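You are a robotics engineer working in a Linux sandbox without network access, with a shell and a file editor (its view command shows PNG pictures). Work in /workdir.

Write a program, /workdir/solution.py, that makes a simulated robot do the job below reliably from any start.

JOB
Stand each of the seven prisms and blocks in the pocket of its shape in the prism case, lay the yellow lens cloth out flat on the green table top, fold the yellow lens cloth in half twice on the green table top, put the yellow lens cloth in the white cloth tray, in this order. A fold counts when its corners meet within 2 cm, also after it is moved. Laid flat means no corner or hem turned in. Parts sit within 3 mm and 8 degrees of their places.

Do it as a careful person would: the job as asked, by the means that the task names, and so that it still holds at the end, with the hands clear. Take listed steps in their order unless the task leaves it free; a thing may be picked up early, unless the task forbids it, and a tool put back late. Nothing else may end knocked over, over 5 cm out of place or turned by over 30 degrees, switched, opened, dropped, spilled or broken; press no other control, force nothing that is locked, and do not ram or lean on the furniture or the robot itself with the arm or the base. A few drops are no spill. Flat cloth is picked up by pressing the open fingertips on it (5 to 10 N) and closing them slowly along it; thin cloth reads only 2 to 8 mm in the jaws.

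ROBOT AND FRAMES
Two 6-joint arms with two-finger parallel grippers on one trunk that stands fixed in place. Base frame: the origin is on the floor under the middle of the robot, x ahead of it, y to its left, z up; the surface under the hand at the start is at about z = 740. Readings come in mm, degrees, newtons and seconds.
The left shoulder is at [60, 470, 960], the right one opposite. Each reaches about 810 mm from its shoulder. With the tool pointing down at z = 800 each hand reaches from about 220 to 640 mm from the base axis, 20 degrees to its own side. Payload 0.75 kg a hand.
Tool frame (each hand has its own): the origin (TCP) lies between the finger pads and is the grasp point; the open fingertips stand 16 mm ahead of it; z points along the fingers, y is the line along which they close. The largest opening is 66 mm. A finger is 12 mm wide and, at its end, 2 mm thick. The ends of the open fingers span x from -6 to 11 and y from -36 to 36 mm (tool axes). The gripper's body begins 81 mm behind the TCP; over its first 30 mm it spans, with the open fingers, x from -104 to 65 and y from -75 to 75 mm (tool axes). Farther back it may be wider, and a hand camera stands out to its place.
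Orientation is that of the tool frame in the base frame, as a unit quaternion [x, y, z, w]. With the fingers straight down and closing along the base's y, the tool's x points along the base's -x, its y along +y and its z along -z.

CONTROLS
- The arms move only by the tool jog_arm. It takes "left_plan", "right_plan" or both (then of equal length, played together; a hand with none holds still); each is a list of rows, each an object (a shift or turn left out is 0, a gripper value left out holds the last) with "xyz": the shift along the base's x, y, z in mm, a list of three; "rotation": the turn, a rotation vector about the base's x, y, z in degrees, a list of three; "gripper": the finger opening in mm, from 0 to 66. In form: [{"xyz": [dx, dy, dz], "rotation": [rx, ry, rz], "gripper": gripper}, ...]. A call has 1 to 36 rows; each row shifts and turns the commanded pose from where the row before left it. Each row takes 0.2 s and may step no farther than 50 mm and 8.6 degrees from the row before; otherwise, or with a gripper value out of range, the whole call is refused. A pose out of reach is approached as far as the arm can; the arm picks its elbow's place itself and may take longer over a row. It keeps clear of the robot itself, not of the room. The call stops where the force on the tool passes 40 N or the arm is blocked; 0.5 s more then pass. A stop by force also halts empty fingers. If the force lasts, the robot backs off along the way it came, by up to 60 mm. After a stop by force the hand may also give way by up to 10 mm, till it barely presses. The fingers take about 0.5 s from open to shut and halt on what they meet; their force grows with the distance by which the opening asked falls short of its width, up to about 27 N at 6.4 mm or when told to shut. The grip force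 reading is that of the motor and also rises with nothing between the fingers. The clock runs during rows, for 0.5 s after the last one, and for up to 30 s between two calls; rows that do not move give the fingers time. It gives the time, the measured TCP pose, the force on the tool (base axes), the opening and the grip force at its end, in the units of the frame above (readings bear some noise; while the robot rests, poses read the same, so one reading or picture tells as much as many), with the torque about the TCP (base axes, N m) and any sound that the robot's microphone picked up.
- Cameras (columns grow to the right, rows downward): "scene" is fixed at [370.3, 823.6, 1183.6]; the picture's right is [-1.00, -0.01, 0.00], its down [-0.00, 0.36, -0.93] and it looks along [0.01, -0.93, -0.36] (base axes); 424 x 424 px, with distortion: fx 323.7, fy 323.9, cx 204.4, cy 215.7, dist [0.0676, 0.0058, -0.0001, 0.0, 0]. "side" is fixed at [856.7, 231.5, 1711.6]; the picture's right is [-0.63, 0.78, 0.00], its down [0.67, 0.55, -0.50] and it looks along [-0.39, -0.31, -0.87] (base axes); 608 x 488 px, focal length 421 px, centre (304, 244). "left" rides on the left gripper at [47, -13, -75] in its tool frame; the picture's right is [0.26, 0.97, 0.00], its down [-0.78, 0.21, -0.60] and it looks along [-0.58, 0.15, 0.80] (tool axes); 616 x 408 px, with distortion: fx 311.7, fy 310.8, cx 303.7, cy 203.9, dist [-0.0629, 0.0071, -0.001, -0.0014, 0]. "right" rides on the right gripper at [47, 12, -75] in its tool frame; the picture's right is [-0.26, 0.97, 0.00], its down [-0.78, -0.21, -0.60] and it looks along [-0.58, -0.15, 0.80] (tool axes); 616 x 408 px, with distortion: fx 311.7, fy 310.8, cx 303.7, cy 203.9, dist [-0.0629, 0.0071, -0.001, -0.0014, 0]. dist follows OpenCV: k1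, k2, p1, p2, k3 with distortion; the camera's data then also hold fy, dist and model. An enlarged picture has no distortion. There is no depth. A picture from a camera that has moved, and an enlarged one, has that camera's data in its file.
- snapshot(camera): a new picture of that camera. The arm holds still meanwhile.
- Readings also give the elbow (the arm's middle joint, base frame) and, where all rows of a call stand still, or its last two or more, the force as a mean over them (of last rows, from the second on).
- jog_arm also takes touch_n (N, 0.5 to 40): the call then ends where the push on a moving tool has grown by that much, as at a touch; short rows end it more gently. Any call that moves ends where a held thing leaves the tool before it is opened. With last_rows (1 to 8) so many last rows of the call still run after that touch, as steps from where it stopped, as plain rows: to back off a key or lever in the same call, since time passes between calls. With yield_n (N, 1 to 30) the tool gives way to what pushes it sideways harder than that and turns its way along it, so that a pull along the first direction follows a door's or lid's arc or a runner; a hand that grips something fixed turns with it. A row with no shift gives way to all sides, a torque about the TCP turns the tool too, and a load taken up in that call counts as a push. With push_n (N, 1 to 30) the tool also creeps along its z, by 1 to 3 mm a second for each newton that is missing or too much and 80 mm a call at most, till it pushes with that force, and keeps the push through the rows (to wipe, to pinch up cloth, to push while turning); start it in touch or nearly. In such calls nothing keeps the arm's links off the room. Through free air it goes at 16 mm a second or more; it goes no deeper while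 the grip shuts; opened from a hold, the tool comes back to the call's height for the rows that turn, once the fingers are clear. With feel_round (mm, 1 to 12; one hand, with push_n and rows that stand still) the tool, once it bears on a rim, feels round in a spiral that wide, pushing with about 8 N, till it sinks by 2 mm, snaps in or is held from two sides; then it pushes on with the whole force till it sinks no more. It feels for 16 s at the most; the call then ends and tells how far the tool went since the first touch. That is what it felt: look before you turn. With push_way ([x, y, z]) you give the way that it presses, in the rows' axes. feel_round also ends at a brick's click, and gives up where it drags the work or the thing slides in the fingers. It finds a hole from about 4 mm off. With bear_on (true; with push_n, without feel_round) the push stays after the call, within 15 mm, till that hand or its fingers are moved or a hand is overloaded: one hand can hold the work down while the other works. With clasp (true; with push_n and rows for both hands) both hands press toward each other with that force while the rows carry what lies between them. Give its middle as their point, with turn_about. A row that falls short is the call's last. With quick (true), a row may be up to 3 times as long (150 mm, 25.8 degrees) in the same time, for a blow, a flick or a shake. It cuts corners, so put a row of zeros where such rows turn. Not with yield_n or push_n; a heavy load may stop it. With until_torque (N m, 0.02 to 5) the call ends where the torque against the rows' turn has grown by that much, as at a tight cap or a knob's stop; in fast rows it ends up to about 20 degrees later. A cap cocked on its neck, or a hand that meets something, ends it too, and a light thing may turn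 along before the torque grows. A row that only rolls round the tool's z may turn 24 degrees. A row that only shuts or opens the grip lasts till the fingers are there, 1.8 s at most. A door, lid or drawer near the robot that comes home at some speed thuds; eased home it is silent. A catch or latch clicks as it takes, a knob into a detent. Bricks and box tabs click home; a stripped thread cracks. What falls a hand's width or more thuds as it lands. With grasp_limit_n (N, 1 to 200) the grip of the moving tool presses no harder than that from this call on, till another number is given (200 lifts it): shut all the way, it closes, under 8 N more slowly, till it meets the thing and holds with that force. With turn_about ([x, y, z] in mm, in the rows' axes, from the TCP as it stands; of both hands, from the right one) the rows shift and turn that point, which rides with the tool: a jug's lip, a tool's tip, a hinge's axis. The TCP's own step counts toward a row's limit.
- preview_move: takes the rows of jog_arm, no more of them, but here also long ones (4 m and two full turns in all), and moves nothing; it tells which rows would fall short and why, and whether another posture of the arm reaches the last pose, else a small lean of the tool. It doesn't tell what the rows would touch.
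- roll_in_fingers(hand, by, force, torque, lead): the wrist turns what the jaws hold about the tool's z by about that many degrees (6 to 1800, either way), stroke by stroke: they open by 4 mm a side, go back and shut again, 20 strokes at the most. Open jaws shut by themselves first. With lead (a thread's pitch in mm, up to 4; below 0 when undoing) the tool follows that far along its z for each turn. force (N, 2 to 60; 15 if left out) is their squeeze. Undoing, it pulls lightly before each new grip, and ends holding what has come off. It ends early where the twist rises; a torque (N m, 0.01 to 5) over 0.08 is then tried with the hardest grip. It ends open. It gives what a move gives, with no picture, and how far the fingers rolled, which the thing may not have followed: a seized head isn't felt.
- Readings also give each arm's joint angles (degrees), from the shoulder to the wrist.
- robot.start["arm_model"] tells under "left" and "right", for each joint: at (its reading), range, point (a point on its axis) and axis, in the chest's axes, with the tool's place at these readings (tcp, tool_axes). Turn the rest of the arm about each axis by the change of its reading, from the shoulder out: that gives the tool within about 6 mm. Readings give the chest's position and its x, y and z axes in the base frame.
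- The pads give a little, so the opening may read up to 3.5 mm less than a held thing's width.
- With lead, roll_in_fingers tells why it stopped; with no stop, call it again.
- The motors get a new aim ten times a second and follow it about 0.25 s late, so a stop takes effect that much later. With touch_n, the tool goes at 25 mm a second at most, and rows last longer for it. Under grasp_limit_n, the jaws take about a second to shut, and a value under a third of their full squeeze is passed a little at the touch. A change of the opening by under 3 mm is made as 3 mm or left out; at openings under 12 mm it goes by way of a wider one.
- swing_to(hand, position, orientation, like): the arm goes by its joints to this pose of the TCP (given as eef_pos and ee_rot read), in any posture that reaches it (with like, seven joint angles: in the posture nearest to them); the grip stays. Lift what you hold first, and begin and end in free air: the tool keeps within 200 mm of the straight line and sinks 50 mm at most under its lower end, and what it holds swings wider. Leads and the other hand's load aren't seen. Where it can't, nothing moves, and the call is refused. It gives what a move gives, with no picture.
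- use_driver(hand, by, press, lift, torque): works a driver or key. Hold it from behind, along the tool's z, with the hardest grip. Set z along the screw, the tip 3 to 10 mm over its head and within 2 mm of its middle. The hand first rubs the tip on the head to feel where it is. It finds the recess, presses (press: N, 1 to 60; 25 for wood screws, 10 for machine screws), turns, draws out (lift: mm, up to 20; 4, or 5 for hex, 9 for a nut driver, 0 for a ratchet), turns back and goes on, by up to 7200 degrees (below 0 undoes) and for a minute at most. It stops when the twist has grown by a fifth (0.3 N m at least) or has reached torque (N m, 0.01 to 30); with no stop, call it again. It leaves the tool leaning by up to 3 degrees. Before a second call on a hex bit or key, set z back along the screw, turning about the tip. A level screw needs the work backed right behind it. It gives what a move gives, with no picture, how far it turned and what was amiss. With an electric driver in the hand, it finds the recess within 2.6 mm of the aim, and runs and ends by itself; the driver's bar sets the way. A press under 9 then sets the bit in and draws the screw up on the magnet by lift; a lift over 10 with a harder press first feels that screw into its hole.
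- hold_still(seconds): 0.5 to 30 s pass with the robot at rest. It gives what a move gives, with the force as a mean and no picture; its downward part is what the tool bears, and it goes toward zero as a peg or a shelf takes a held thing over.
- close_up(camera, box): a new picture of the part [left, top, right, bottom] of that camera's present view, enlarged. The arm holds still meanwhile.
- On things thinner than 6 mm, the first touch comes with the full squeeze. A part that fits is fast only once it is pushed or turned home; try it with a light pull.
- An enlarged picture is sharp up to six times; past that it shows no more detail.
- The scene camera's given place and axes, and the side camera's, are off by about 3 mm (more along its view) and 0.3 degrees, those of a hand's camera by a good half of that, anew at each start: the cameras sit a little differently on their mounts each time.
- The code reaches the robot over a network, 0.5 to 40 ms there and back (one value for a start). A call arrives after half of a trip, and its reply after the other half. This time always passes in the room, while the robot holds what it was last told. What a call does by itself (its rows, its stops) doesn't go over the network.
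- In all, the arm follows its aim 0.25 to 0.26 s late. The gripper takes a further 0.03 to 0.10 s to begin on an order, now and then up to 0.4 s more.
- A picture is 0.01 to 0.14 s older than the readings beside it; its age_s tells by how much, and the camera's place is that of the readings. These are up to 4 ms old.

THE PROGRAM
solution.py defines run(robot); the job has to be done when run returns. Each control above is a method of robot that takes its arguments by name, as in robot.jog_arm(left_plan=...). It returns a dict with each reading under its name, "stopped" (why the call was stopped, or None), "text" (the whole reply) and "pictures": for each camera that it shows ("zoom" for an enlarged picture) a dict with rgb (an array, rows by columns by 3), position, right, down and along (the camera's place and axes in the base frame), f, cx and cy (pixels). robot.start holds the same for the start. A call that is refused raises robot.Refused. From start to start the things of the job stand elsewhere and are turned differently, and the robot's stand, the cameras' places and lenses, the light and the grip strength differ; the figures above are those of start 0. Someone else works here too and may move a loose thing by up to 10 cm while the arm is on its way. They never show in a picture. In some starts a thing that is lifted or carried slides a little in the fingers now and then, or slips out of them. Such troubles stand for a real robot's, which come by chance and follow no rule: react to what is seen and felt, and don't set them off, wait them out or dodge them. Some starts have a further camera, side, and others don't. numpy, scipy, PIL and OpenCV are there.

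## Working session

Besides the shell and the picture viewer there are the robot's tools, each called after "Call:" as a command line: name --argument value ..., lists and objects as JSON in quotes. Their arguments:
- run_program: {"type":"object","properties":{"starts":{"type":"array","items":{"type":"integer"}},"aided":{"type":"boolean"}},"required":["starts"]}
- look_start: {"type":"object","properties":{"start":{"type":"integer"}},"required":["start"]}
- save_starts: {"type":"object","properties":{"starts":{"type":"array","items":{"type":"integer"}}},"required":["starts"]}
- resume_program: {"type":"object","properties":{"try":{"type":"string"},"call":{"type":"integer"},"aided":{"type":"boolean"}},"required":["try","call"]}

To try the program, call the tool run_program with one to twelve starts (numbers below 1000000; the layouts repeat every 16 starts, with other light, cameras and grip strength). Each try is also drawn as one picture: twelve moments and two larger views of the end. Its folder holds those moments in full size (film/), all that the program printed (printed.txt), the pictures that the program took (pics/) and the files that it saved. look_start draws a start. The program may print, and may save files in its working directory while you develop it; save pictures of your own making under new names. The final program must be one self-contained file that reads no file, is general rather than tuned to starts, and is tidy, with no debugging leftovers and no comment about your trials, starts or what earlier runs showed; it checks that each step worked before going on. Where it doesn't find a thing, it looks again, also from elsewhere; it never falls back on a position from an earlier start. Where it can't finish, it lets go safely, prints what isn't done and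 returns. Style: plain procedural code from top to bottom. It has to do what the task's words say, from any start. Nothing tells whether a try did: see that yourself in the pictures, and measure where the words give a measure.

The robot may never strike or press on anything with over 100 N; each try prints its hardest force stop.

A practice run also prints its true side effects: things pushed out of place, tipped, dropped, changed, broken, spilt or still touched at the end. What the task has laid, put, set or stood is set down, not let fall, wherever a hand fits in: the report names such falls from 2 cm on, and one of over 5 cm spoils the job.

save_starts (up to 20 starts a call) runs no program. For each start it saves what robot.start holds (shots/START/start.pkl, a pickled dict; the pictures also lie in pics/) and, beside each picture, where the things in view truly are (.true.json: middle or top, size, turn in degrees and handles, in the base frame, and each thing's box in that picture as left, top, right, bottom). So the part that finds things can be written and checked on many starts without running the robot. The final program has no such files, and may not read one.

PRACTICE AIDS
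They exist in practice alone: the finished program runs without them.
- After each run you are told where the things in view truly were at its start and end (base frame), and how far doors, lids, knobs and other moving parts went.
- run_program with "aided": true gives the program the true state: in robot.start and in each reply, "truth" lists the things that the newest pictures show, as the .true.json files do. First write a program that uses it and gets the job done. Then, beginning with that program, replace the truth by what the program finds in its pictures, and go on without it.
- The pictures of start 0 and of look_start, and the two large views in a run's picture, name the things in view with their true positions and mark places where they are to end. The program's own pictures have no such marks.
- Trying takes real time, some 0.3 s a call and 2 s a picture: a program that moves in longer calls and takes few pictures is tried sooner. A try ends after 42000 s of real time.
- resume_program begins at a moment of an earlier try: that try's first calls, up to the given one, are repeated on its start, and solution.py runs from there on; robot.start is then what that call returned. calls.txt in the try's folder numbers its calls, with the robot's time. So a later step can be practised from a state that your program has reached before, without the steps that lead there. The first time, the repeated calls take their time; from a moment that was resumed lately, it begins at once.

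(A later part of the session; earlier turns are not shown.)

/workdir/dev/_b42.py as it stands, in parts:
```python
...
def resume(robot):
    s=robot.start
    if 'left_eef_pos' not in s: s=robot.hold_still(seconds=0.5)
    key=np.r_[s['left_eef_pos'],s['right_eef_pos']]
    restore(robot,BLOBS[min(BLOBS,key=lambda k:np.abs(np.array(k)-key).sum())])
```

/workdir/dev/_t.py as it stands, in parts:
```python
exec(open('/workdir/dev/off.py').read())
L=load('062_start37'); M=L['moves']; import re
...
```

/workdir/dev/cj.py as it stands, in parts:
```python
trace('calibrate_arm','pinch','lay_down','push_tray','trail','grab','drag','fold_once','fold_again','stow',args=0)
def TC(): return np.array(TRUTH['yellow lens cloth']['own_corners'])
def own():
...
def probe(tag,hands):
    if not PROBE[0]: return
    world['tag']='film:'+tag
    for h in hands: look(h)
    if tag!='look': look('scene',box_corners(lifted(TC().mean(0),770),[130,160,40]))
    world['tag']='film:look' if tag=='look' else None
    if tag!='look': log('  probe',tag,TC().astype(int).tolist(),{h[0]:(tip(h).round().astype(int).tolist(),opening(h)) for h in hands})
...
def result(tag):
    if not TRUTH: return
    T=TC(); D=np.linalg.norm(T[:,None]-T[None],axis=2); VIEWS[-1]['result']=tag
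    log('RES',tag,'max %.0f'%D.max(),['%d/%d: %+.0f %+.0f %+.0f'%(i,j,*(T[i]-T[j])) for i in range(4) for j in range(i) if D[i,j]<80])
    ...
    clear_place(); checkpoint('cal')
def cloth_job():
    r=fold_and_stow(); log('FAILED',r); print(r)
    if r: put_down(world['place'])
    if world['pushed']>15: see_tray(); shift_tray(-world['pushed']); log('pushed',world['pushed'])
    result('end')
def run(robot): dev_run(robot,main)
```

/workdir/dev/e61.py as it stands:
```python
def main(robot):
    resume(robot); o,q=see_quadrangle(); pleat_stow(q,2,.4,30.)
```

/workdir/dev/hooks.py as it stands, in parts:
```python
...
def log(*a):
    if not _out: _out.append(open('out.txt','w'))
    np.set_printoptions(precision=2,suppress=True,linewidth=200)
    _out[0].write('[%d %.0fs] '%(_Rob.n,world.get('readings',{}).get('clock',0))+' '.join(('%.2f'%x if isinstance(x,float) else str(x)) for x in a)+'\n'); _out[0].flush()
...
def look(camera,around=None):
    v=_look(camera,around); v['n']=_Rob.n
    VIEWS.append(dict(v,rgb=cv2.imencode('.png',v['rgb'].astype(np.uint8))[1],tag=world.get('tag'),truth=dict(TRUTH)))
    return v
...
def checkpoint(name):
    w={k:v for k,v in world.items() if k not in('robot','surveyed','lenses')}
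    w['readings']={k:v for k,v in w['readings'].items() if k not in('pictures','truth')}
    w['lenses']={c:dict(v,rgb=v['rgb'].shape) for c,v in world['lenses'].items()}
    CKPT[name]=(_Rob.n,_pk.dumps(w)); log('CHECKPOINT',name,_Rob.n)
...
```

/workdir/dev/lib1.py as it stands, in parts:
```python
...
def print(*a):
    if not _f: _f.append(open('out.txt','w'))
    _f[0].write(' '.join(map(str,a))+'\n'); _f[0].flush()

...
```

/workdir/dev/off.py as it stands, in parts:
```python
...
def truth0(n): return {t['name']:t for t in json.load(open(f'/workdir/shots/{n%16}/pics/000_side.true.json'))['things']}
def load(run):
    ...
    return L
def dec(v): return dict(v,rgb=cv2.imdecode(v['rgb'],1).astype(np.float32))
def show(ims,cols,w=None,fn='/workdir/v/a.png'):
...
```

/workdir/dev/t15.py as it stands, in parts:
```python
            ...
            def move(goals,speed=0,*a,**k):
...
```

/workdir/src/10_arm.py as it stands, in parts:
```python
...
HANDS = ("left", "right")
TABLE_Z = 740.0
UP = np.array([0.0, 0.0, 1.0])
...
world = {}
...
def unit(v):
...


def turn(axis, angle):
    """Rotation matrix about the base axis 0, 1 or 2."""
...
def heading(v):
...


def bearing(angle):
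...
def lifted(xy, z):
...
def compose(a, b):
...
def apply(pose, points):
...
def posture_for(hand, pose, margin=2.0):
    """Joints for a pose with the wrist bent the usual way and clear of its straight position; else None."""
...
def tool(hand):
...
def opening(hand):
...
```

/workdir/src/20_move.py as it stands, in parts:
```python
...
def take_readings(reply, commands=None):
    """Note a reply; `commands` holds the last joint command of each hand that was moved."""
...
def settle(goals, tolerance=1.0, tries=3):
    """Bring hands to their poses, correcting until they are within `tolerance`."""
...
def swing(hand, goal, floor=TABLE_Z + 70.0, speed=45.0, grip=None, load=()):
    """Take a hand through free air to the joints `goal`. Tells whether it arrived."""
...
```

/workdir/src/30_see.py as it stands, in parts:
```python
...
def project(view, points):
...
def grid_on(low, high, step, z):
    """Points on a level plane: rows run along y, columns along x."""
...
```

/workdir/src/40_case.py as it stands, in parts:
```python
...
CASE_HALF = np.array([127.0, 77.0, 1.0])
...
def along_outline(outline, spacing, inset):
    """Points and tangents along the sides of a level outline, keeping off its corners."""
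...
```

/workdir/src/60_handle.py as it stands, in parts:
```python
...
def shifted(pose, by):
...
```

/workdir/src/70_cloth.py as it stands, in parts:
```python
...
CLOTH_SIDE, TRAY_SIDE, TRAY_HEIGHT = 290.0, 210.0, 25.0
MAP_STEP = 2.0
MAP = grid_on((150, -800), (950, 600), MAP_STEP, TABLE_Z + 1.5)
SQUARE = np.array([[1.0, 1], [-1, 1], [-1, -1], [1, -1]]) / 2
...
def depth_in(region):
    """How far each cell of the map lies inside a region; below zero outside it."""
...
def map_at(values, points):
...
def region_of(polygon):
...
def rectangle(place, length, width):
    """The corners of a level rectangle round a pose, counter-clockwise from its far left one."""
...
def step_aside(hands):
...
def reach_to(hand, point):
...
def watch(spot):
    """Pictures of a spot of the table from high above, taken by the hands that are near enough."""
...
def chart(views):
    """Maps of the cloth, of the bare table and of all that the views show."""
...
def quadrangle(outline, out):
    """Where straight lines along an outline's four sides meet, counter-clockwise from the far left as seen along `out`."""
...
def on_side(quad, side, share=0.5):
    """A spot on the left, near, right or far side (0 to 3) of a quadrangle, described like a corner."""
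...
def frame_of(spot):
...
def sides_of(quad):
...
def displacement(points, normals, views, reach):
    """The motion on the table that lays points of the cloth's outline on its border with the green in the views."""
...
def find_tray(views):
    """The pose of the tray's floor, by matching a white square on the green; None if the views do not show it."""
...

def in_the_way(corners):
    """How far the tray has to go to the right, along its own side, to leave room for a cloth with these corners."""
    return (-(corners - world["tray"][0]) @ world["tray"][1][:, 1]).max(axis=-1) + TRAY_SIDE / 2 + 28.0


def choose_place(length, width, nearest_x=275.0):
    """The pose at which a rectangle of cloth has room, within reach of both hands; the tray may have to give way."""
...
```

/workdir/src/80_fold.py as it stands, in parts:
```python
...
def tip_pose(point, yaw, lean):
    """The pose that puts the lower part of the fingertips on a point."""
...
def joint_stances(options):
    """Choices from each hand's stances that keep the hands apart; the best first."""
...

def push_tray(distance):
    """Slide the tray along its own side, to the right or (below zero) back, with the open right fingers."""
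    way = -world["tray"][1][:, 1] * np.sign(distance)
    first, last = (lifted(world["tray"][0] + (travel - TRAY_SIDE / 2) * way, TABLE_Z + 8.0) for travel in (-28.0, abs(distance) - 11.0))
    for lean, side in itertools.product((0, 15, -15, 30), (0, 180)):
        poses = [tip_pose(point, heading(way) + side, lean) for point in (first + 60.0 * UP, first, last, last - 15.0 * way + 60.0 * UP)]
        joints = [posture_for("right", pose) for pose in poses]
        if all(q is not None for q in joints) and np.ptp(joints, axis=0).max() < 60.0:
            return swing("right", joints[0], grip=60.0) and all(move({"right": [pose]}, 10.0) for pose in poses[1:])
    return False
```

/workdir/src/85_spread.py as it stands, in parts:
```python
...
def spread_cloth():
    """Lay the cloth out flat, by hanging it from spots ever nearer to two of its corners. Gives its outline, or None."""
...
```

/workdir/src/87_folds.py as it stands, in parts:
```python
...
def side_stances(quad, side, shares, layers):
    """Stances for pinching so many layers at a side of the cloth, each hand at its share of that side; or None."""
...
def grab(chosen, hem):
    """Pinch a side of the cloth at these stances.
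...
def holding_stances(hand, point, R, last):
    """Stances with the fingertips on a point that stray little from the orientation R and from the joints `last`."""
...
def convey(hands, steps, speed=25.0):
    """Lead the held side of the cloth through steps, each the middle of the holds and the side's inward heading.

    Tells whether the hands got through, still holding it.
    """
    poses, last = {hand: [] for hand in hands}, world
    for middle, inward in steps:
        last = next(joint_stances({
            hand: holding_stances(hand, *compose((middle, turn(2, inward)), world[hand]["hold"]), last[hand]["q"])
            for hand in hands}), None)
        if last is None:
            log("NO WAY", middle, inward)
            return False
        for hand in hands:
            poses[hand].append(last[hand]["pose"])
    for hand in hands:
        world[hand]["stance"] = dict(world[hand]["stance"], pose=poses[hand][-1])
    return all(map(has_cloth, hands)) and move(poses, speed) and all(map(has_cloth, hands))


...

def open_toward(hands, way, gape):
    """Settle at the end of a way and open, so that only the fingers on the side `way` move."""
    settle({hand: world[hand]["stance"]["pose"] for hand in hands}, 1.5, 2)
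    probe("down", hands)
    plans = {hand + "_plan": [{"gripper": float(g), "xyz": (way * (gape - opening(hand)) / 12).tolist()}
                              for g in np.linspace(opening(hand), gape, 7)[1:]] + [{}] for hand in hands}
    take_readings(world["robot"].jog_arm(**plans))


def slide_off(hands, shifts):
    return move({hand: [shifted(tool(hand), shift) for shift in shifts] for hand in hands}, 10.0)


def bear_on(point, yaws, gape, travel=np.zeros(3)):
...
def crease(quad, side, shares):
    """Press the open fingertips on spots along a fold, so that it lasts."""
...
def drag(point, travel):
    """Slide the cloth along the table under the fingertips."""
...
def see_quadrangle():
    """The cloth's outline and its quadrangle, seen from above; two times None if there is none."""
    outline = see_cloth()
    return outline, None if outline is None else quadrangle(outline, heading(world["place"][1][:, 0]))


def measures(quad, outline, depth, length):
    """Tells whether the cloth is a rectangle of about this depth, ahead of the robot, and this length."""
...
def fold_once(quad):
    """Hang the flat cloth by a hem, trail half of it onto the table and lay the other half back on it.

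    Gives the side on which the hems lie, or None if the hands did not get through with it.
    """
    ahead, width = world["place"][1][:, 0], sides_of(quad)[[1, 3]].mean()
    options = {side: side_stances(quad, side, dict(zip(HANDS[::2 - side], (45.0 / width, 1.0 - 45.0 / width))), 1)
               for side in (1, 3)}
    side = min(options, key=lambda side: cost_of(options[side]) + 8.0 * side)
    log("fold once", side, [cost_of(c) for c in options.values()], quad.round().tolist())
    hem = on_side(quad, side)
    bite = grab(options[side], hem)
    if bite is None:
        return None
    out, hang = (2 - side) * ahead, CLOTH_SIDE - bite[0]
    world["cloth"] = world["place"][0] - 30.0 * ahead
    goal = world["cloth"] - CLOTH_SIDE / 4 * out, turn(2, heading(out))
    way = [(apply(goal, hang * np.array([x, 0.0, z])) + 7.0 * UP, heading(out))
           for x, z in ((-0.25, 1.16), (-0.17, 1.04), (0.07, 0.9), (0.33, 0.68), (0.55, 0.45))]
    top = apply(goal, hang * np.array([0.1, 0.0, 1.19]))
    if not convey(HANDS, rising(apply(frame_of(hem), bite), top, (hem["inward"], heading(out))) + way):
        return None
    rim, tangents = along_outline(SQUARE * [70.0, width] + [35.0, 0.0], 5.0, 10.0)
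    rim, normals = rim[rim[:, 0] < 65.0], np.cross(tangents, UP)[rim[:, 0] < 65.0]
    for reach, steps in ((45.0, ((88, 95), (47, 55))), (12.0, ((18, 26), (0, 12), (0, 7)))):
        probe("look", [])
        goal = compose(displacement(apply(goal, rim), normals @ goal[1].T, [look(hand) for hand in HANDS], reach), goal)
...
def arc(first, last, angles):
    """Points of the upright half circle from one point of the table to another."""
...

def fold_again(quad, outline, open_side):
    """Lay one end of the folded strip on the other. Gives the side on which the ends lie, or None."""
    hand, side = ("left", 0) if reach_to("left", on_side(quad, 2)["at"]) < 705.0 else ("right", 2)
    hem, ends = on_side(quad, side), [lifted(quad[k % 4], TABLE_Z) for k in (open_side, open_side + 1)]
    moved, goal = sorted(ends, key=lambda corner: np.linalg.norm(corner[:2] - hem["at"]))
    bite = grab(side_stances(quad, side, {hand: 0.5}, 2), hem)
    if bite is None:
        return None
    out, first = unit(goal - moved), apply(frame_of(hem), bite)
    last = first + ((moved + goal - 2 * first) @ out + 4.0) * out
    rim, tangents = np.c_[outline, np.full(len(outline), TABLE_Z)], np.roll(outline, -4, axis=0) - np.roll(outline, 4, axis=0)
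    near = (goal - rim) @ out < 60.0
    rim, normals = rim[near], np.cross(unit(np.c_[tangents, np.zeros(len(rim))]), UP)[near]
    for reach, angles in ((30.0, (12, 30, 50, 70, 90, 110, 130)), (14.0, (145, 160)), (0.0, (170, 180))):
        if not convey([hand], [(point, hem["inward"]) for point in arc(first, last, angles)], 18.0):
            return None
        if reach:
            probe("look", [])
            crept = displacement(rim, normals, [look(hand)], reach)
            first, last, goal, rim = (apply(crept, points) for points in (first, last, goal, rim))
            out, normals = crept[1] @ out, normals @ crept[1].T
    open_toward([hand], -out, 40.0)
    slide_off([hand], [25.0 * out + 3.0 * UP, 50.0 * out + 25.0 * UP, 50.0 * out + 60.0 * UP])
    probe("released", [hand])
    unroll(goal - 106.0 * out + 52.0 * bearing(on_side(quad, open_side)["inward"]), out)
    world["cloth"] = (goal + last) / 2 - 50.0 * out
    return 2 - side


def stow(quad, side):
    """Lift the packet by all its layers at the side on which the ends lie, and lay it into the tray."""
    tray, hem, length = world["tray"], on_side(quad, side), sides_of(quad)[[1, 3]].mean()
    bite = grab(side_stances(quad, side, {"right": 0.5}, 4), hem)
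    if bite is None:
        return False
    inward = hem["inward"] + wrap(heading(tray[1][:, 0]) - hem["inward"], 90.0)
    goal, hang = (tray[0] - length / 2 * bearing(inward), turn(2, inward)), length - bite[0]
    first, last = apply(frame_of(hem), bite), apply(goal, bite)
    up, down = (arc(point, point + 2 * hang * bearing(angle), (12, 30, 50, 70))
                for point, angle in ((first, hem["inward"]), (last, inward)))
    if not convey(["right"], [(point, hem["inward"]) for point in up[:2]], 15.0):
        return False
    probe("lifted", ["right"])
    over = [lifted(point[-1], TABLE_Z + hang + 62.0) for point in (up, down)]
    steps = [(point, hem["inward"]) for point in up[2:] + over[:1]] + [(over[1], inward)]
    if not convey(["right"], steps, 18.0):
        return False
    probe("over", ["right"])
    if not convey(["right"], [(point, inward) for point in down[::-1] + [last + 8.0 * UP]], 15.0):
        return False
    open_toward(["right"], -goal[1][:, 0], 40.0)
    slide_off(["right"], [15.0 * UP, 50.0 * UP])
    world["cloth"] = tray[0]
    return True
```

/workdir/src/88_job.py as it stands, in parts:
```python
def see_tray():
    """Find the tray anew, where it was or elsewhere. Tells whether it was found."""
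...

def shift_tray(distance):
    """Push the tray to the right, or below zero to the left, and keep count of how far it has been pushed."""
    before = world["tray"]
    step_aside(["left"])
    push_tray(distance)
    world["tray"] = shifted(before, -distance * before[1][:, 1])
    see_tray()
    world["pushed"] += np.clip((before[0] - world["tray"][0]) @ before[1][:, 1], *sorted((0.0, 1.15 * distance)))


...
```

View /workdir/v/a.png

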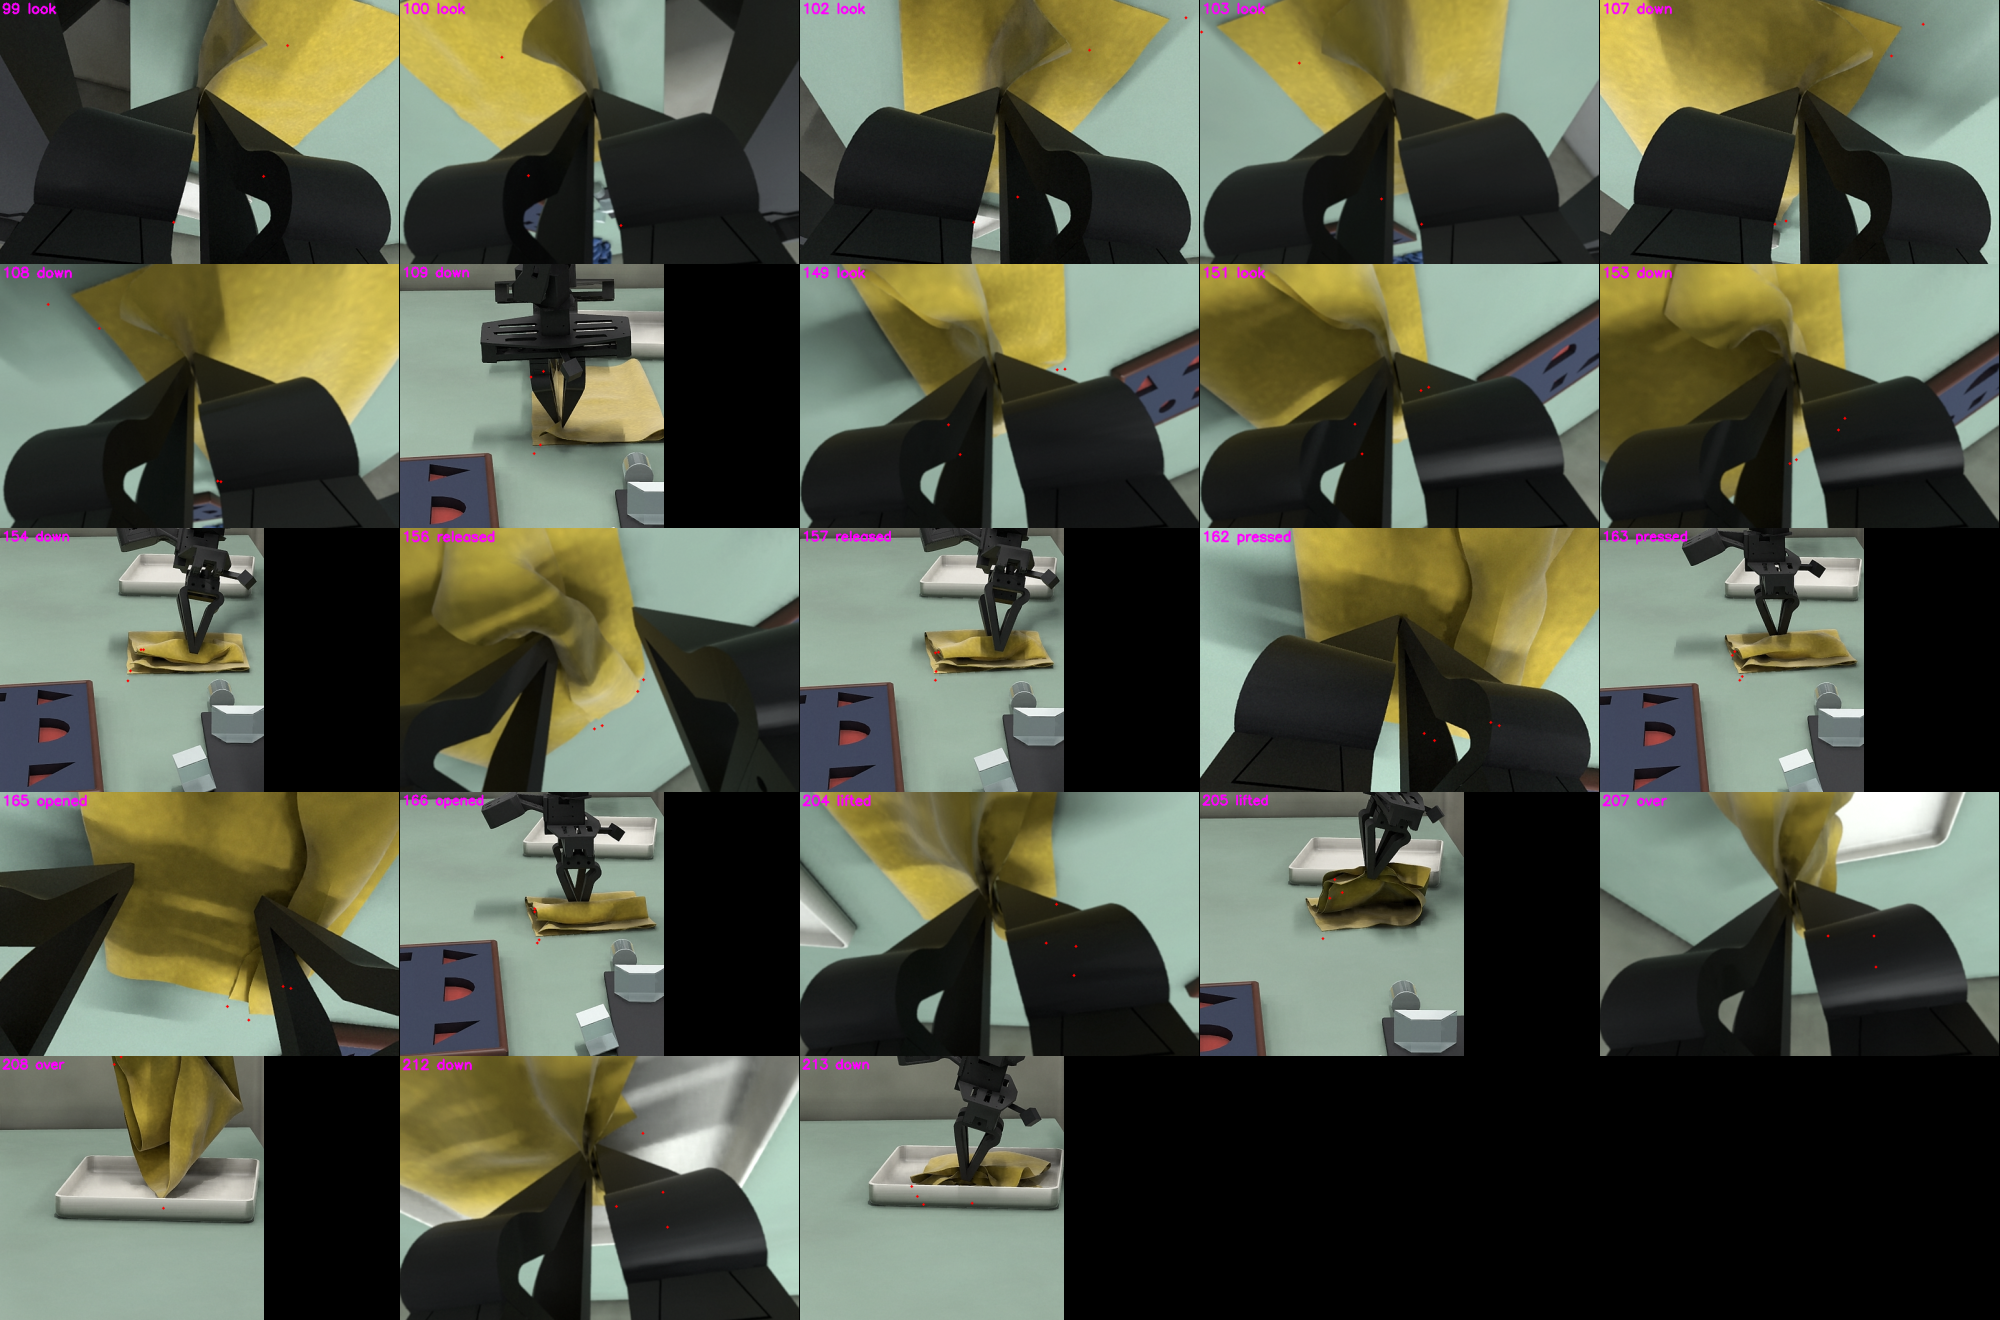

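```bash
cd /workdir && cat dev/off.py && cat > dev/rv.py <<'EOF'
# rv.py cols width run... : top views of the results, rectified round the cloth
exec(open('/workdir/dev/off.py').read())
import os; os.path.exists("/workdir/v/a.png") and os.remove("/workdir/v/a.png")
ims=[]; tags=sys.argv[3].split(',')
for r in sys.argv[4:]:
    L=load(r); V=L['views']; done=set()
    for i,v in enumerate(V):
        if v.get('result') and (tags==['all'] or v['result'] in tags):
            T=np.array(v['truth']['yellow lens cloth']['own_corners']); c=np.array(v['truth']['yellow lens cloth']['centre'])
            d=dec(v); h=175 if '1' in v['result'] or v['result']=='flat' else 115
            G=np.stack(np.meshgrid(np.linspace(h,-h,400),np.linspace(h,-h,400),indexing='ij'),-1)+c[:2]
            px=project(d,np.dstack([G,np.full(G.shape[:2],742.)])).astype(np.float32)
            im=cv2.remap(d['rgb'],px[...,0],px[...,1],cv2.INTER_CUBIC); im=np.ascontiguousarray((im*200/np.percentile(im[...,0],85)).clip(0,255).astype(np.uint8))
            for k,p in enumerate(T): cv2.circle(im,(int((c[1]+h-p[1])*200/h),int((c[0]+h-p[0])*200/h)),2,[(255,0,0),(0,0,255),(0,0,0),(255,0,255)][k],-1)
            cv2.putText(im,r[:3]+'_'+r[9:]+' '+v['result'],(3,16),0,.55,(255,0,255),2); ims.append(im)
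show(ims,int(sys.argv[1]),int(sys.argv[2]))
EOF
python3 dev/rv.py 3 500 all 071_start37
```

```text
import glob,pickle,sys,time,json
exec(''.join(open(f).read() for f in sorted(glob.glob('/workdir/src/*.py'))))
np.set_printoptions(precision=2,suppress=True,linewidth=200)
class Fake:
    def __init__(s,n): s.start=pickle.load(open(f'/workdir/shots/{n%16}/start.pkl','rb'))
def truth0(n): return {t['name']:t for t in json.load(open(f'/workdir/shots/{n%16}/pics/000_side.true.json'))['things']}
def load(run):
    L=pickle.load(open(f'/workdir/runs/{run}/log.pkl','rb')); world.update(L['world'])
    return L
def dec(v): return dict(v,rgb=cv2.imdecode(v['rgb'],1).astype(np.float32))
def show(ims,cols,w=None,fn='/workdir/v/a.png'):
    ims=[np.clip(i,0,255).astype(np.uint8) for i in ims]; ims=[np.dstack([i]*3) if i.ndim==2 else i for i in ims]
    w=w or 1800//cols; h=int(w*ims[0].shape[0]/ims[0].shape[1]); o=[]
    for im in ims:
        s=min(w/im.shape[1],h/im.shape[0]); im=cv2.resize(im,None,fx=s,fy=s,interpolation=cv2.INTER_AREA)[:h,:w]; b=np.zeros((h,w,3),np.uint8); b[:im.shape[0],:im.shape[1]]=im; o.append(b)
    while len(o)%cols: o.append(np.zeros((h,w,3),np.uint8))
    cv2.imwrite(fn,np.vstack([np.hstack(o[i:i+cols]) for i in range(0,len(o),cols)])[:,:,::-1])
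def draw_prism(im,view,name,pose,col=(255,0,0)):
    fr=wire_frame(name,1.5); w=edges_in_sight(fr,apply(inverse(pose),view['pose'][0]))
    for p in project(view,apply(pose,fr[0][w>0])): cv2.circle(im,(int(p[0]*8),int(p[1]*8)),6,col,-1,cv2.LINE_AA,3)
    return im
def u8(v): return np.ascontiguousarray(np.clip(v['rgb'],0,255).astype(np.uint8))
```

View /workdir/v/a.png

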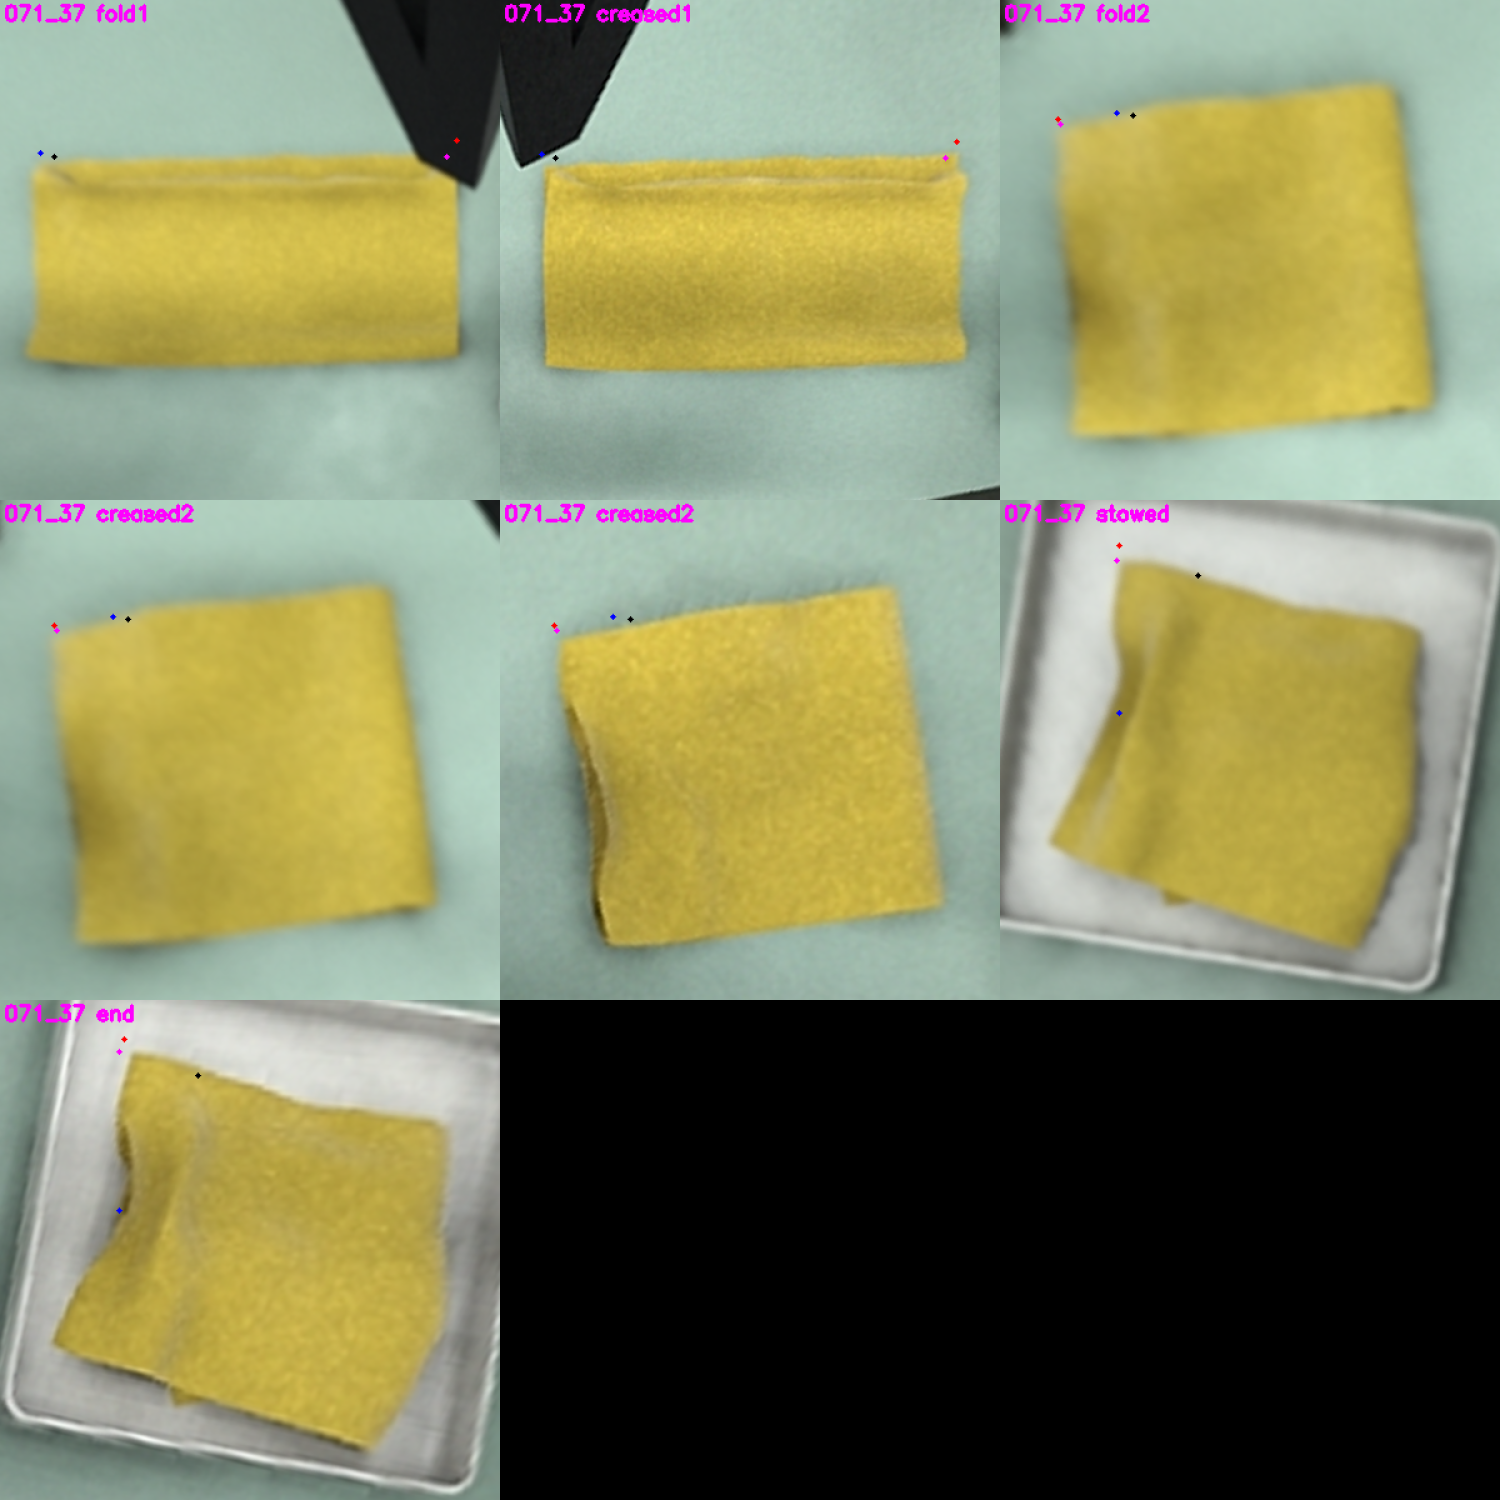

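```bash
cd /workdir && python3 - <<'EOF'
exec(open('/workdir/dev/off.py').read())
for n in range(16):
    T=truth0(n)
    print(n,[(k[:9],np.round(t.get('centre',t.get('top',[0,0]))[:2]).tolist(),round(t.get('turn',t.get('yaw',0)) or 0),np.round(t.get('size',[0]))[:2].tolist()) for k,t in T.items() if k in('white cloth tray','black pad','prism case')])
print(T['white cloth tray'])
EOF
grep -n "PLATFORM" src/*.py
```

```text
0 [('prism cas', [592.0, 111.0], -123, [254.0, 154.0]), ('black pad', [335.0, 200.0], -90, [250.0, 125.0]), ('white clo', [376.0, -453.0], -86, [210.0, 210.0])]
1 [('prism cas', [589.0, 359.0], -54, [254.0, 154.0]), ('white clo', [383.0, -244.0], -106, [210.0, 210.0]), ('black pad', [335.0, 400.0], -90, [250.0, 125.0])]
2 [('prism cas', [595.0, 148.0], 59, [254.0, 154.0]), ('white clo', [369.0, -392.0], -79, [210.0, 210.0]), ('black pad', [340.0, 201.0], -90, [250.0, 125.0])]
3 [('prism cas', [592.0, 361.0], 171, [254.0, 154.0]), ('black pad', [335.0, 400.0], -90, [250.0, 125.0]), ('white clo', [384.0, -163.0], -104, [210.0, 210.0])]
4 [('prism cas', [584.0, 200.0], -50, [254.0, 154.0]), ('black pad', [334.0, 207.0], -80, [250.0, 125.0]), ('white clo', [385.0, -420.0], -83, [210.0, 210.0])]
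5 [('prism cas', [575.0, 342.0], 96, [254.0, 154.0]), ('white clo', [394.0, -195.0], -98, [210.0, 210.0]), ('black pad', [335.0, 400.0], -90, [250.0, 125.0])]
6 [('prism cas', [563.0, 422.0], 102, [254.0, 154.0]), ('black pad', [335.0, 400.0], -90, [250.0, 125.0]), ('white clo', [380.0, -208.0], -76, [210.0, 210.0])]
7 [('prism cas', [563.0, 272.0], 98, [254.0, 154.0]), ('black pad', [332.0, 398.0], -84, [250.0, 125.0]), ('white clo', [376.0, -202.0], -100, [210.0, 210.0])]
8 [('prism cas', [551.0, 356.0], 96, [254.0, 154.0]), ('black pad', [339.0, 403.0], -90, [250.0, 125.0]), ('white clo', [393.0, -221.0], -102, [210.0, 210.0])]
9 [('prism cas', [569.0, 392.0], -59, [254.0, 154.0]), ('black pad', [337.0, 400.0], -91, [250.0, 125.0]), ('white clo', [387.0, -147.0], -72, [210.0, 210.0])]
10 [('prism cas', [564.0, 441.0], -11, [254.0, 154.0]), ('black pad', [334.0, 400.0], -91, [250.0, 125.0]), ('white clo', [370.0, -211.0], -83, [210.0, 210.0])]
11 [('prism cas', [568.0, 323.0], -115, [254.0, 154.0]), ('black pad', [335.0, 400.0], -90, [250.0, 125.0]), ('white clo', [387.0, -244.0], -76, [210.0, 210.0])]
12 [('prism cas', [587.0, 369.0], -179, [254.0, 154.0]), ('white clo', [359.0, -247.0], -84, [210.0, 210.0]), ('black pad', [331.0, 396.0], -88, [250.0, 125.0])]
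13 [('prism cas', [589.0, 407.0], 28, [254.0, 154.0]), ('white clo', [368.0, -220.0], -85, [210.0, 210.0]), ('black pad', [326.0, 398.0], -91, [250.0, 125.0])]
14 [('prism cas', [533.0, 256.0], -65, [254.0, 154.0]), ('black pad', [285.0, 250.0], -90, [250.0, 125.0]), ('white clo', [339.0, -387.0], -101, [210.0, 210.0])]
15 [('prism cas', [567.0, 135.0], 54, [254.0, 154.0]), ('black pad', [328.0, 195.0], -89, [250.0, 125.0]), ('white clo', [393.0, -432.0], -97, [210.0, 210.0])]
{'name': 'white cloth tray', 'centre': [393.0, -432.0, 752.0], 'size': [210.0, 210.0, 25.0], 'yaw': -97.0, 'tilt': 0, 'foot_top_z': [740.0, 765.0], 'box': [121, 133, 224, 210]}
src/60_handle.py:7:PLATFORM = np.array([[183.0, y, z] for y in range(-800, 800, 12) for z in range(836, 745, -15)])
src/60_handle.py:47:    return np.concatenate(points + [apply(world["case"], lid), PLATFORM])
```

```bash
cd /workdir && python3 - <<'EOF'
p='src/80_fold.py'; s=open(p).read()
old=s[s.index('def push_tray('):]
new='''def push_tray(travel):
    """Slide the tray to the right or to the left, with the open right fingers at the middle of its side."""
    middle, way = world["tray"][0], world["tray"][1][:, 1] * np.sign(travel[1])
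    first, last = (lifted(point - TRAY_SIDE / 2 * way, TABLE_Z + 8.0) for point in (middle - 28.0 * way, middle + travel - 11.0 * way))
    points = (first + 60.0 * UP, first, first + 17.0 * way, last, last - 15.0 * way + 60.0 * UP)
    for lean, side in itertools.product((0, 15, -15, 30), (0, 180)):
        poses = [tip_pose(point, heading(way) + side, lean) for point in points]
        joints = [posture_for("right", pose) for pose in poses]
        if all(q is not None for q in joints) and np.ptp(joints, axis=0).max() < 75.0:
            return swing("right", joints[0], grip=60.0) and all(move({"right": [pose]}, 12.0) for pose in poses[1:])
    return False
'''
s=s.replace(old,new); open(p,'w').write(s)

p='src/70_cloth.py'; s=open(p).read()
old=s[s.index('def in_the_way('):]
new='''def choose_place(free):
    """The pose at which the flat cloth has room on the free part of the table, within reach of both hands."""
    room = depth_in(free)
    clear = depth_in(~region_of(rectangle(world["case"], *2 * CASE_HALF[:2])))
    middles, best = grid_on((380, -200), (520, 100), 5.0, TABLE_Z).reshape(-1, 1, 3), (np.inf, None)
    for yaw in range(-30, 31, 5):
        corners = rectangle((np.zeros(3), turn(2, yaw)), 295.0, 295.0)
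        rim = middles + along_outline(corners[:, :2], 20.0, 0.0)[0]
        nearest = map_at(clear, rim).min(axis=1)
        cost = 2.0 * (18.0 - map_at(room, rim).min(axis=1)).clip(0) + 0.4 * abs(yaw)
        cost += 3.0 * (25.0 - nearest).clip(0) + 0.4 * (55.0 - nearest).clip(0)
        cost += 0.3 * (20.0 - map_at(clear, rim + 60.0 * bearing(yaw)).min(axis=1)).clip(0)
        cost += 3.0 * (270.0 - rim[..., 0].min(axis=1)).clip(0)
        for hand, own in zip(HANDS, (corners[:2], corners[2:])):
            reach = reach_to(hand, middles + own).max(axis=1)
            cost += 0.1 * (reach - 560.0).clip(0) + 0.4 * (reach - 670.0).clip(0) + 10.0 * (reach - 715.0).clip(0)
        best = min(best, (cost.min(), (middles[cost.argmin(), 0], turn(2, yaw))), key=lambda option: option[0])
    return best[1]
'''
s=s.replace(old,new)
s=s.replace('''MAP_STEP = 2.0
''','''# Where the cloth is folded, well within the right hand's reach, and how far to the right the tray has to stand for that.
STRIP_PLACE, TRAY_ASIDE = np.array([348.0, -185.0, TABLE_Z]), -495.0
MAP_STEP = 2.0
''')
open(p,'w').write(s)

p='src/87_folds.py'; s=open(p).read()
s=s.replace('''    """Lead the held side of the cloth through steps, each the middle of the holds and the side's inward heading.

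''','''    """Lead the held side of the cloth through steps: the middle of the holds, the side's inward heading, and the
    hands' tilt toward that heading if there is one.

''')
s=s.replace('''    for middle, inward in steps:
        last = next(joint_stances({
            hand: holding_stances(hand, *compose((middle, turn(2, inward)), world[hand]["hold"]), last[hand]["q"])
''','''    for middle, inward, *tilt in steps:
        frame = middle, turn(2, inward) @ turn(1, sum(tilt))
        last = next(joint_stances({
            hand: holding_stances(hand, *compose(frame, world[hand]["hold"]), last[hand]["q"])
''')
s=s.replace('''    out, hang = (2 - side) * ahead, CLOTH_SIDE - bite[0]
    world["cloth"] = world["place"][0] - 30.0 * ahead
''','''    out, hang, world["cloth"] = (2 - side) * bearing(0.0), CLOTH_SIDE - bite[0], STRIP_PLACE
''')
s=s.replace('''    ahead, width = world["place"][1][:, 0], sides_of(quad)[[1, 3]].mean()
''','''    width = sides_of(quad)[[1, 3]].mean()
''')
s=s.replace('((-0.25, 1.16), (-0.17, 1.04), (0.07, 0.9), (0.33, 0.68), (0.55, 0.45))','((-0.16, 1.16), (-0.08, 1.04), (0.14, 0.9), (0.37, 0.68), (0.55, 0.45))')
s=s.replace('''quadrangle(outline, heading(world["place"][1][:, 0]))


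def measures''','''quadrangle(outline, 0.0)


def measures''')
old=s[s.index('def fold_again('):s.index('def stow(')]
new='''def fold_again(quad, outline, open_side):
    """Lay the left end of the folded strip on its right end. Tells whether the hand got through with it."""
    hem, ends = on_side(quad, 0), [lifted(quad[k % 4], TABLE_Z) for k in (open_side, open_side + 1)]
    moved, goal = sorted(ends, key=lambda corner: -corner[1])
    bite = grab(side_stances(quad, 0, {"right": 0.5}, 2), hem)
    if bite is None:
        return False
    out, first = unit(goal - moved), apply(frame_of(hem), bite)
    last = first + ((moved + goal - 2 * first) @ out - 2.0) * out
    rim, tangents = np.c_[outline, np.full(len(outline), TABLE_Z)], np.roll(outline, -4, axis=0) - np.roll(outline, 4, axis=0)
    near = (goal - rim) @ out < 60.0
    rim, normals = rim[near], np.cross(unit(np.c_[tangents, np.zeros(len(rim))]), UP)[near]
    for reach, angles in ((30.0, (12, 30, 50, 70, 90, 110, 130)), (14.0, (145, 160)), (0.0, (170, 180))):
        tilts = np.interp(angles, (30, 110, 135, 175), (0, 60, 60, 42))
        if not convey(["right"], list(zip(arc(first, last, angles), itertools.repeat(hem["inward"]), tilts)), 18.0):
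            return False
        if reach:
            probe("look", [])
            crept = displacement(rim, normals, [look("right")], reach)
            first, last, goal, rim = (apply(crept, points) for points in (first, last, goal, rim))
            out, normals = crept[1] @ out, normals @ crept[1].T
    open_toward(["right"], -out, 22.0)
    probe("opened", ["right"])
    slide_off(["right"], [25.0 * out + 4.0 * UP, 52.0 * out + 20.0 * UP, 58.0 * out + 50.0 * UP])
    probe("released", ["right"])
    world["cloth"] = (goal + last) / 2 - 50.0 * out
    return True


'''
s=s.replace(old,new)
old=s[s.index('def open_toward('):s.index('def slide_off(')]
new='''def open_toward(hands, way, gape):
    """Settle at the end of a way and open, so that only the fingers on the side `way` move."""
    settle({hand: world[hand]["stance"]["pose"] for hand in hands}, 1.5, 2)
    probe("down", hands)
    plans = {}
    for hand in hands:
        across = tool(hand)[1][:, 1]
        step = across * np.sign(across @ way) * (gape - opening(hand)) / 12
        plans[hand + "_plan"] = [{"gripper": float(g), "xyz": step.tolist()} for g in np.linspace(opening(hand), gape, 7)[1:]] + [{}]
    take_readings(world["robot"].jog_arm(**plans))


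'''
s=s.replace(old,new)
open(p,'w').write(s)

p='src/88_job.py'; s=open(p).read()
old=s[s.index('def shift_tray('):]
new='''def shift_tray(travel):
    """Push the tray along the table, and keep count of how far it has been pushed."""
    before = world["tray"]
    step_aside(["left"])
    push_tray(travel)
    world["tray"] = shifted(before, travel)
    see_tray()
    error = world["tray"][0] - before[0] - travel
    log("tray", world["tray"][0], heading(world["tray"][1][:, 0]), error)
    world["pushed"] = world["pushed"] + travel + error


def clear_place():
    """Push the tray aside and choose a place for the flat cloth. Tells whether the tray was found."""
    views = watch((420, -350)) + watch((420, 30))
    cloth, green, seen = chart(views)
    world.update(pushed=np.zeros(3), tray=find_tray(views),
                 cloth=MAP[cloth].mean(axis=0) if cloth.any() else np.array([580.0, -300.0, TABLE_Z]))
    if world["tray"] is None:
        world["tray"] = np.array([420.0, -400.0, TABLE_Z]), np.eye(3)
        if not see_tray():
            return False
    vacated = region_of(rectangle(world["tray"], TRAY_SIDE + 50.0, TRAY_SIDE + 50.0))
    world["place"] = choose_place(ndimage.binary_closing(green | cloth | vacated | ~seen, np.ones((3, 3))))
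    log("place", world["place"][0], heading(world["place"][1][:, 0]), "tray", world["tray"][0], heading(world["tray"][1][:, 0]))
    make_room()
    return True


def make_room():
    for _ in range(3):
        x, y, _ = world["tray"][0]
        if y > TRAY_ASIDE + 15.0:
            shift_tray(np.array([np.clip(x, 370.0, 420.0) - x, TRAY_ASIDE - y, 0.0]))


def make_strip():
    outline = spread_cloth()
    if outline is None:
        return "laying the cloth flat"
    result("flat")
    checkpoint("flat")
    world["open side"] = fold_once(quadrangle(outline, heading(world["place"][1][:, 0])))
    if world["open side"] is None:
        return "the first fold"
    outline, quad = see_quadrangle()
    result("fold1")
    if outline is None or not measures(quad, outline, CLOTH_SIDE / 2, CLOTH_SIDE):
        return "the first fold"
    crease(quad, 4 - world["open side"], (0.13, 0.38, 0.62, 0.87))
    return None


def make_packet():
    checkpoint("strip")
    for _ in range(3):
        outline, quad = see_quadrangle()
        result("creased1")
        if outline is None or not measures(quad, outline, CLOTH_SIDE / 2, CLOTH_SIDE):
            return "the first fold"
        travel = STRIP_PLACE - lifted(quad.mean(axis=0), TABLE_Z)
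        if reach_to("right", on_side(quad, 0)["at"]) < 545.0 and quad[:, 0].min() > 245.0:
            break
        drag(quad.mean(axis=0), travel)
    if not fold_again(quad, outline, world["open side"]):
        return "the second fold"
    outline, quad = see_quadrangle()
    result("fold2")
    if outline is None or not measures(quad, outline, CLOTH_SIDE / 2, CLOTH_SIDE / 2):
        return "the second fold"
    crease(quad, 0, (0.27, 0.73))
    return None


def stow_packet():
    checkpoint("packet")
    see_tray()
    make_room()
    outline, quad = see_quadrangle()
    result("creased2")
    if outline is None or not measures(quad, outline, CLOTH_SIDE / 2, CLOTH_SIDE / 2):
        return "the second fold"
    if not stow(quad, 2):
        return "putting the cloth in the tray"
    outline, quad = see_quadrangle()
    result("stowed")
    measures(quad, outline, CLOTH_SIDE / 2, CLOTH_SIDE / 2)
    return None


def fold_and_stow():
    """One go at the cloth, from whatever state it is in. Gives the step that failed, or None."""
    return make_strip() or make_packet() or stow_packet()
'''
s=s.replace(old,new); open(p,'w').write(s)
p='dev/cj.py'; s=open(p).read()
s=s.replace('''def cloth_job():
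    r=fold_and_stow();''','''def cloth_job(f=None):
    r=(f or fold_and_stow)();''').replace("if world['pushed']>15:","if abs(world['pushed'][1])>15:")
open(p,'w').write(s)
open('dev/e62.py','w').write('''def main(robot):
    resume(robot); world['pushed']=np.array([0,-108.,0]); see_tray(); make_room(); cloth_job()
''')
EOF
dev/mk.sh dev/_b42.py dev/cj.py dev/e62.py
```

```text
(no output)
```

Call:
resume_program --try "042_start37" --call 86 --aided true

```text
start 37: the program ran to its end; ended at 384 s after 132 calls; force stops 0; side effects: none; picture: runs/072_start37/film.png
truly, at the start (base frame, mm): prism case middle [575.0, 342.0, 749.0], turned 96.0 degrees; triangular prism middle [302.0, 299.0, 761.0], turned -60.0 degrees; half round block middle [307.0, 475.0, 761.0], turned -98.0 degrees; right angle prism middle [348.0, 543.0, 758.0], turned 105.0 degrees; oblong block middle [300.0, 366.0, 761.0], turned -161.0 degrees; round rod lens middle [375.0, 251.0, 753.0], turned -180.0 degrees; splitter cube middle [413.0, 430.0, 758.0], turned -81.0 degrees; trapezoid prism middle [366.0, 344.0, 761.0], turned -5.0 degrees; yellow lens cloth middle [595.0, -212.0, 760.0], its own corners [[570.0, -127.0, 741.0], [598.0, -208.0, 740.0], [661.0, -331.0, 741.0], [571.0, -242.0, 765.0]], 19% lying open; green table top top [635.0, 350.0, 740.0], turned -90.0 degrees; white cloth tray inside top [394.0, -195.0, 743.0], turned -98.0 degrees; black pad middle [335.0, 400.0, 743.0], turned -90.0 degrees; white cloth tray middle [394.0, -195.0, 752.0], turned -98.0 degrees
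truly, at the end (base frame, mm): prism case middle [575.0, 342.0, 749.0], turned 96.0 degrees; triangular prism middle [302.0, 299.0, 761.0], turned -60.0 degrees; half round block middle [307.0, 475.0, 761.0], turned -98.0 degrees; right angle prism middle [348.0, 543.0, 758.0], turned 105.0 degrees; oblong block middle [300.0, 366.0, 761.0], turned -161.0 degrees; round rod lens middle [375.0, 251.0, 753.0], turned -180.0 degrees; splitter cube middle [413.0, 430.0, 758.0], turned -81.0 degrees; trapezoid prism middle [366.0, 344.0, 761.0], turned -5.0 degrees; yellow lens cloth middle [396.0, -200.0, 752.0], its own corners [[449.0, -288.0, 745.0], [417.0, -240.0, 776.0], [426.0, -245.0, 774.0], [445.0, -277.0, 750.0]], 24% lying open; green table top top [635.0, 350.0, 740.0], turned -90.0 degrees; white cloth tray inside top [399.0, -198.0, 743.0], turned -99.0 degrees; white cloth tray middle [399.0, -198.0, 752.0], turned -99.0 degrees
None
```

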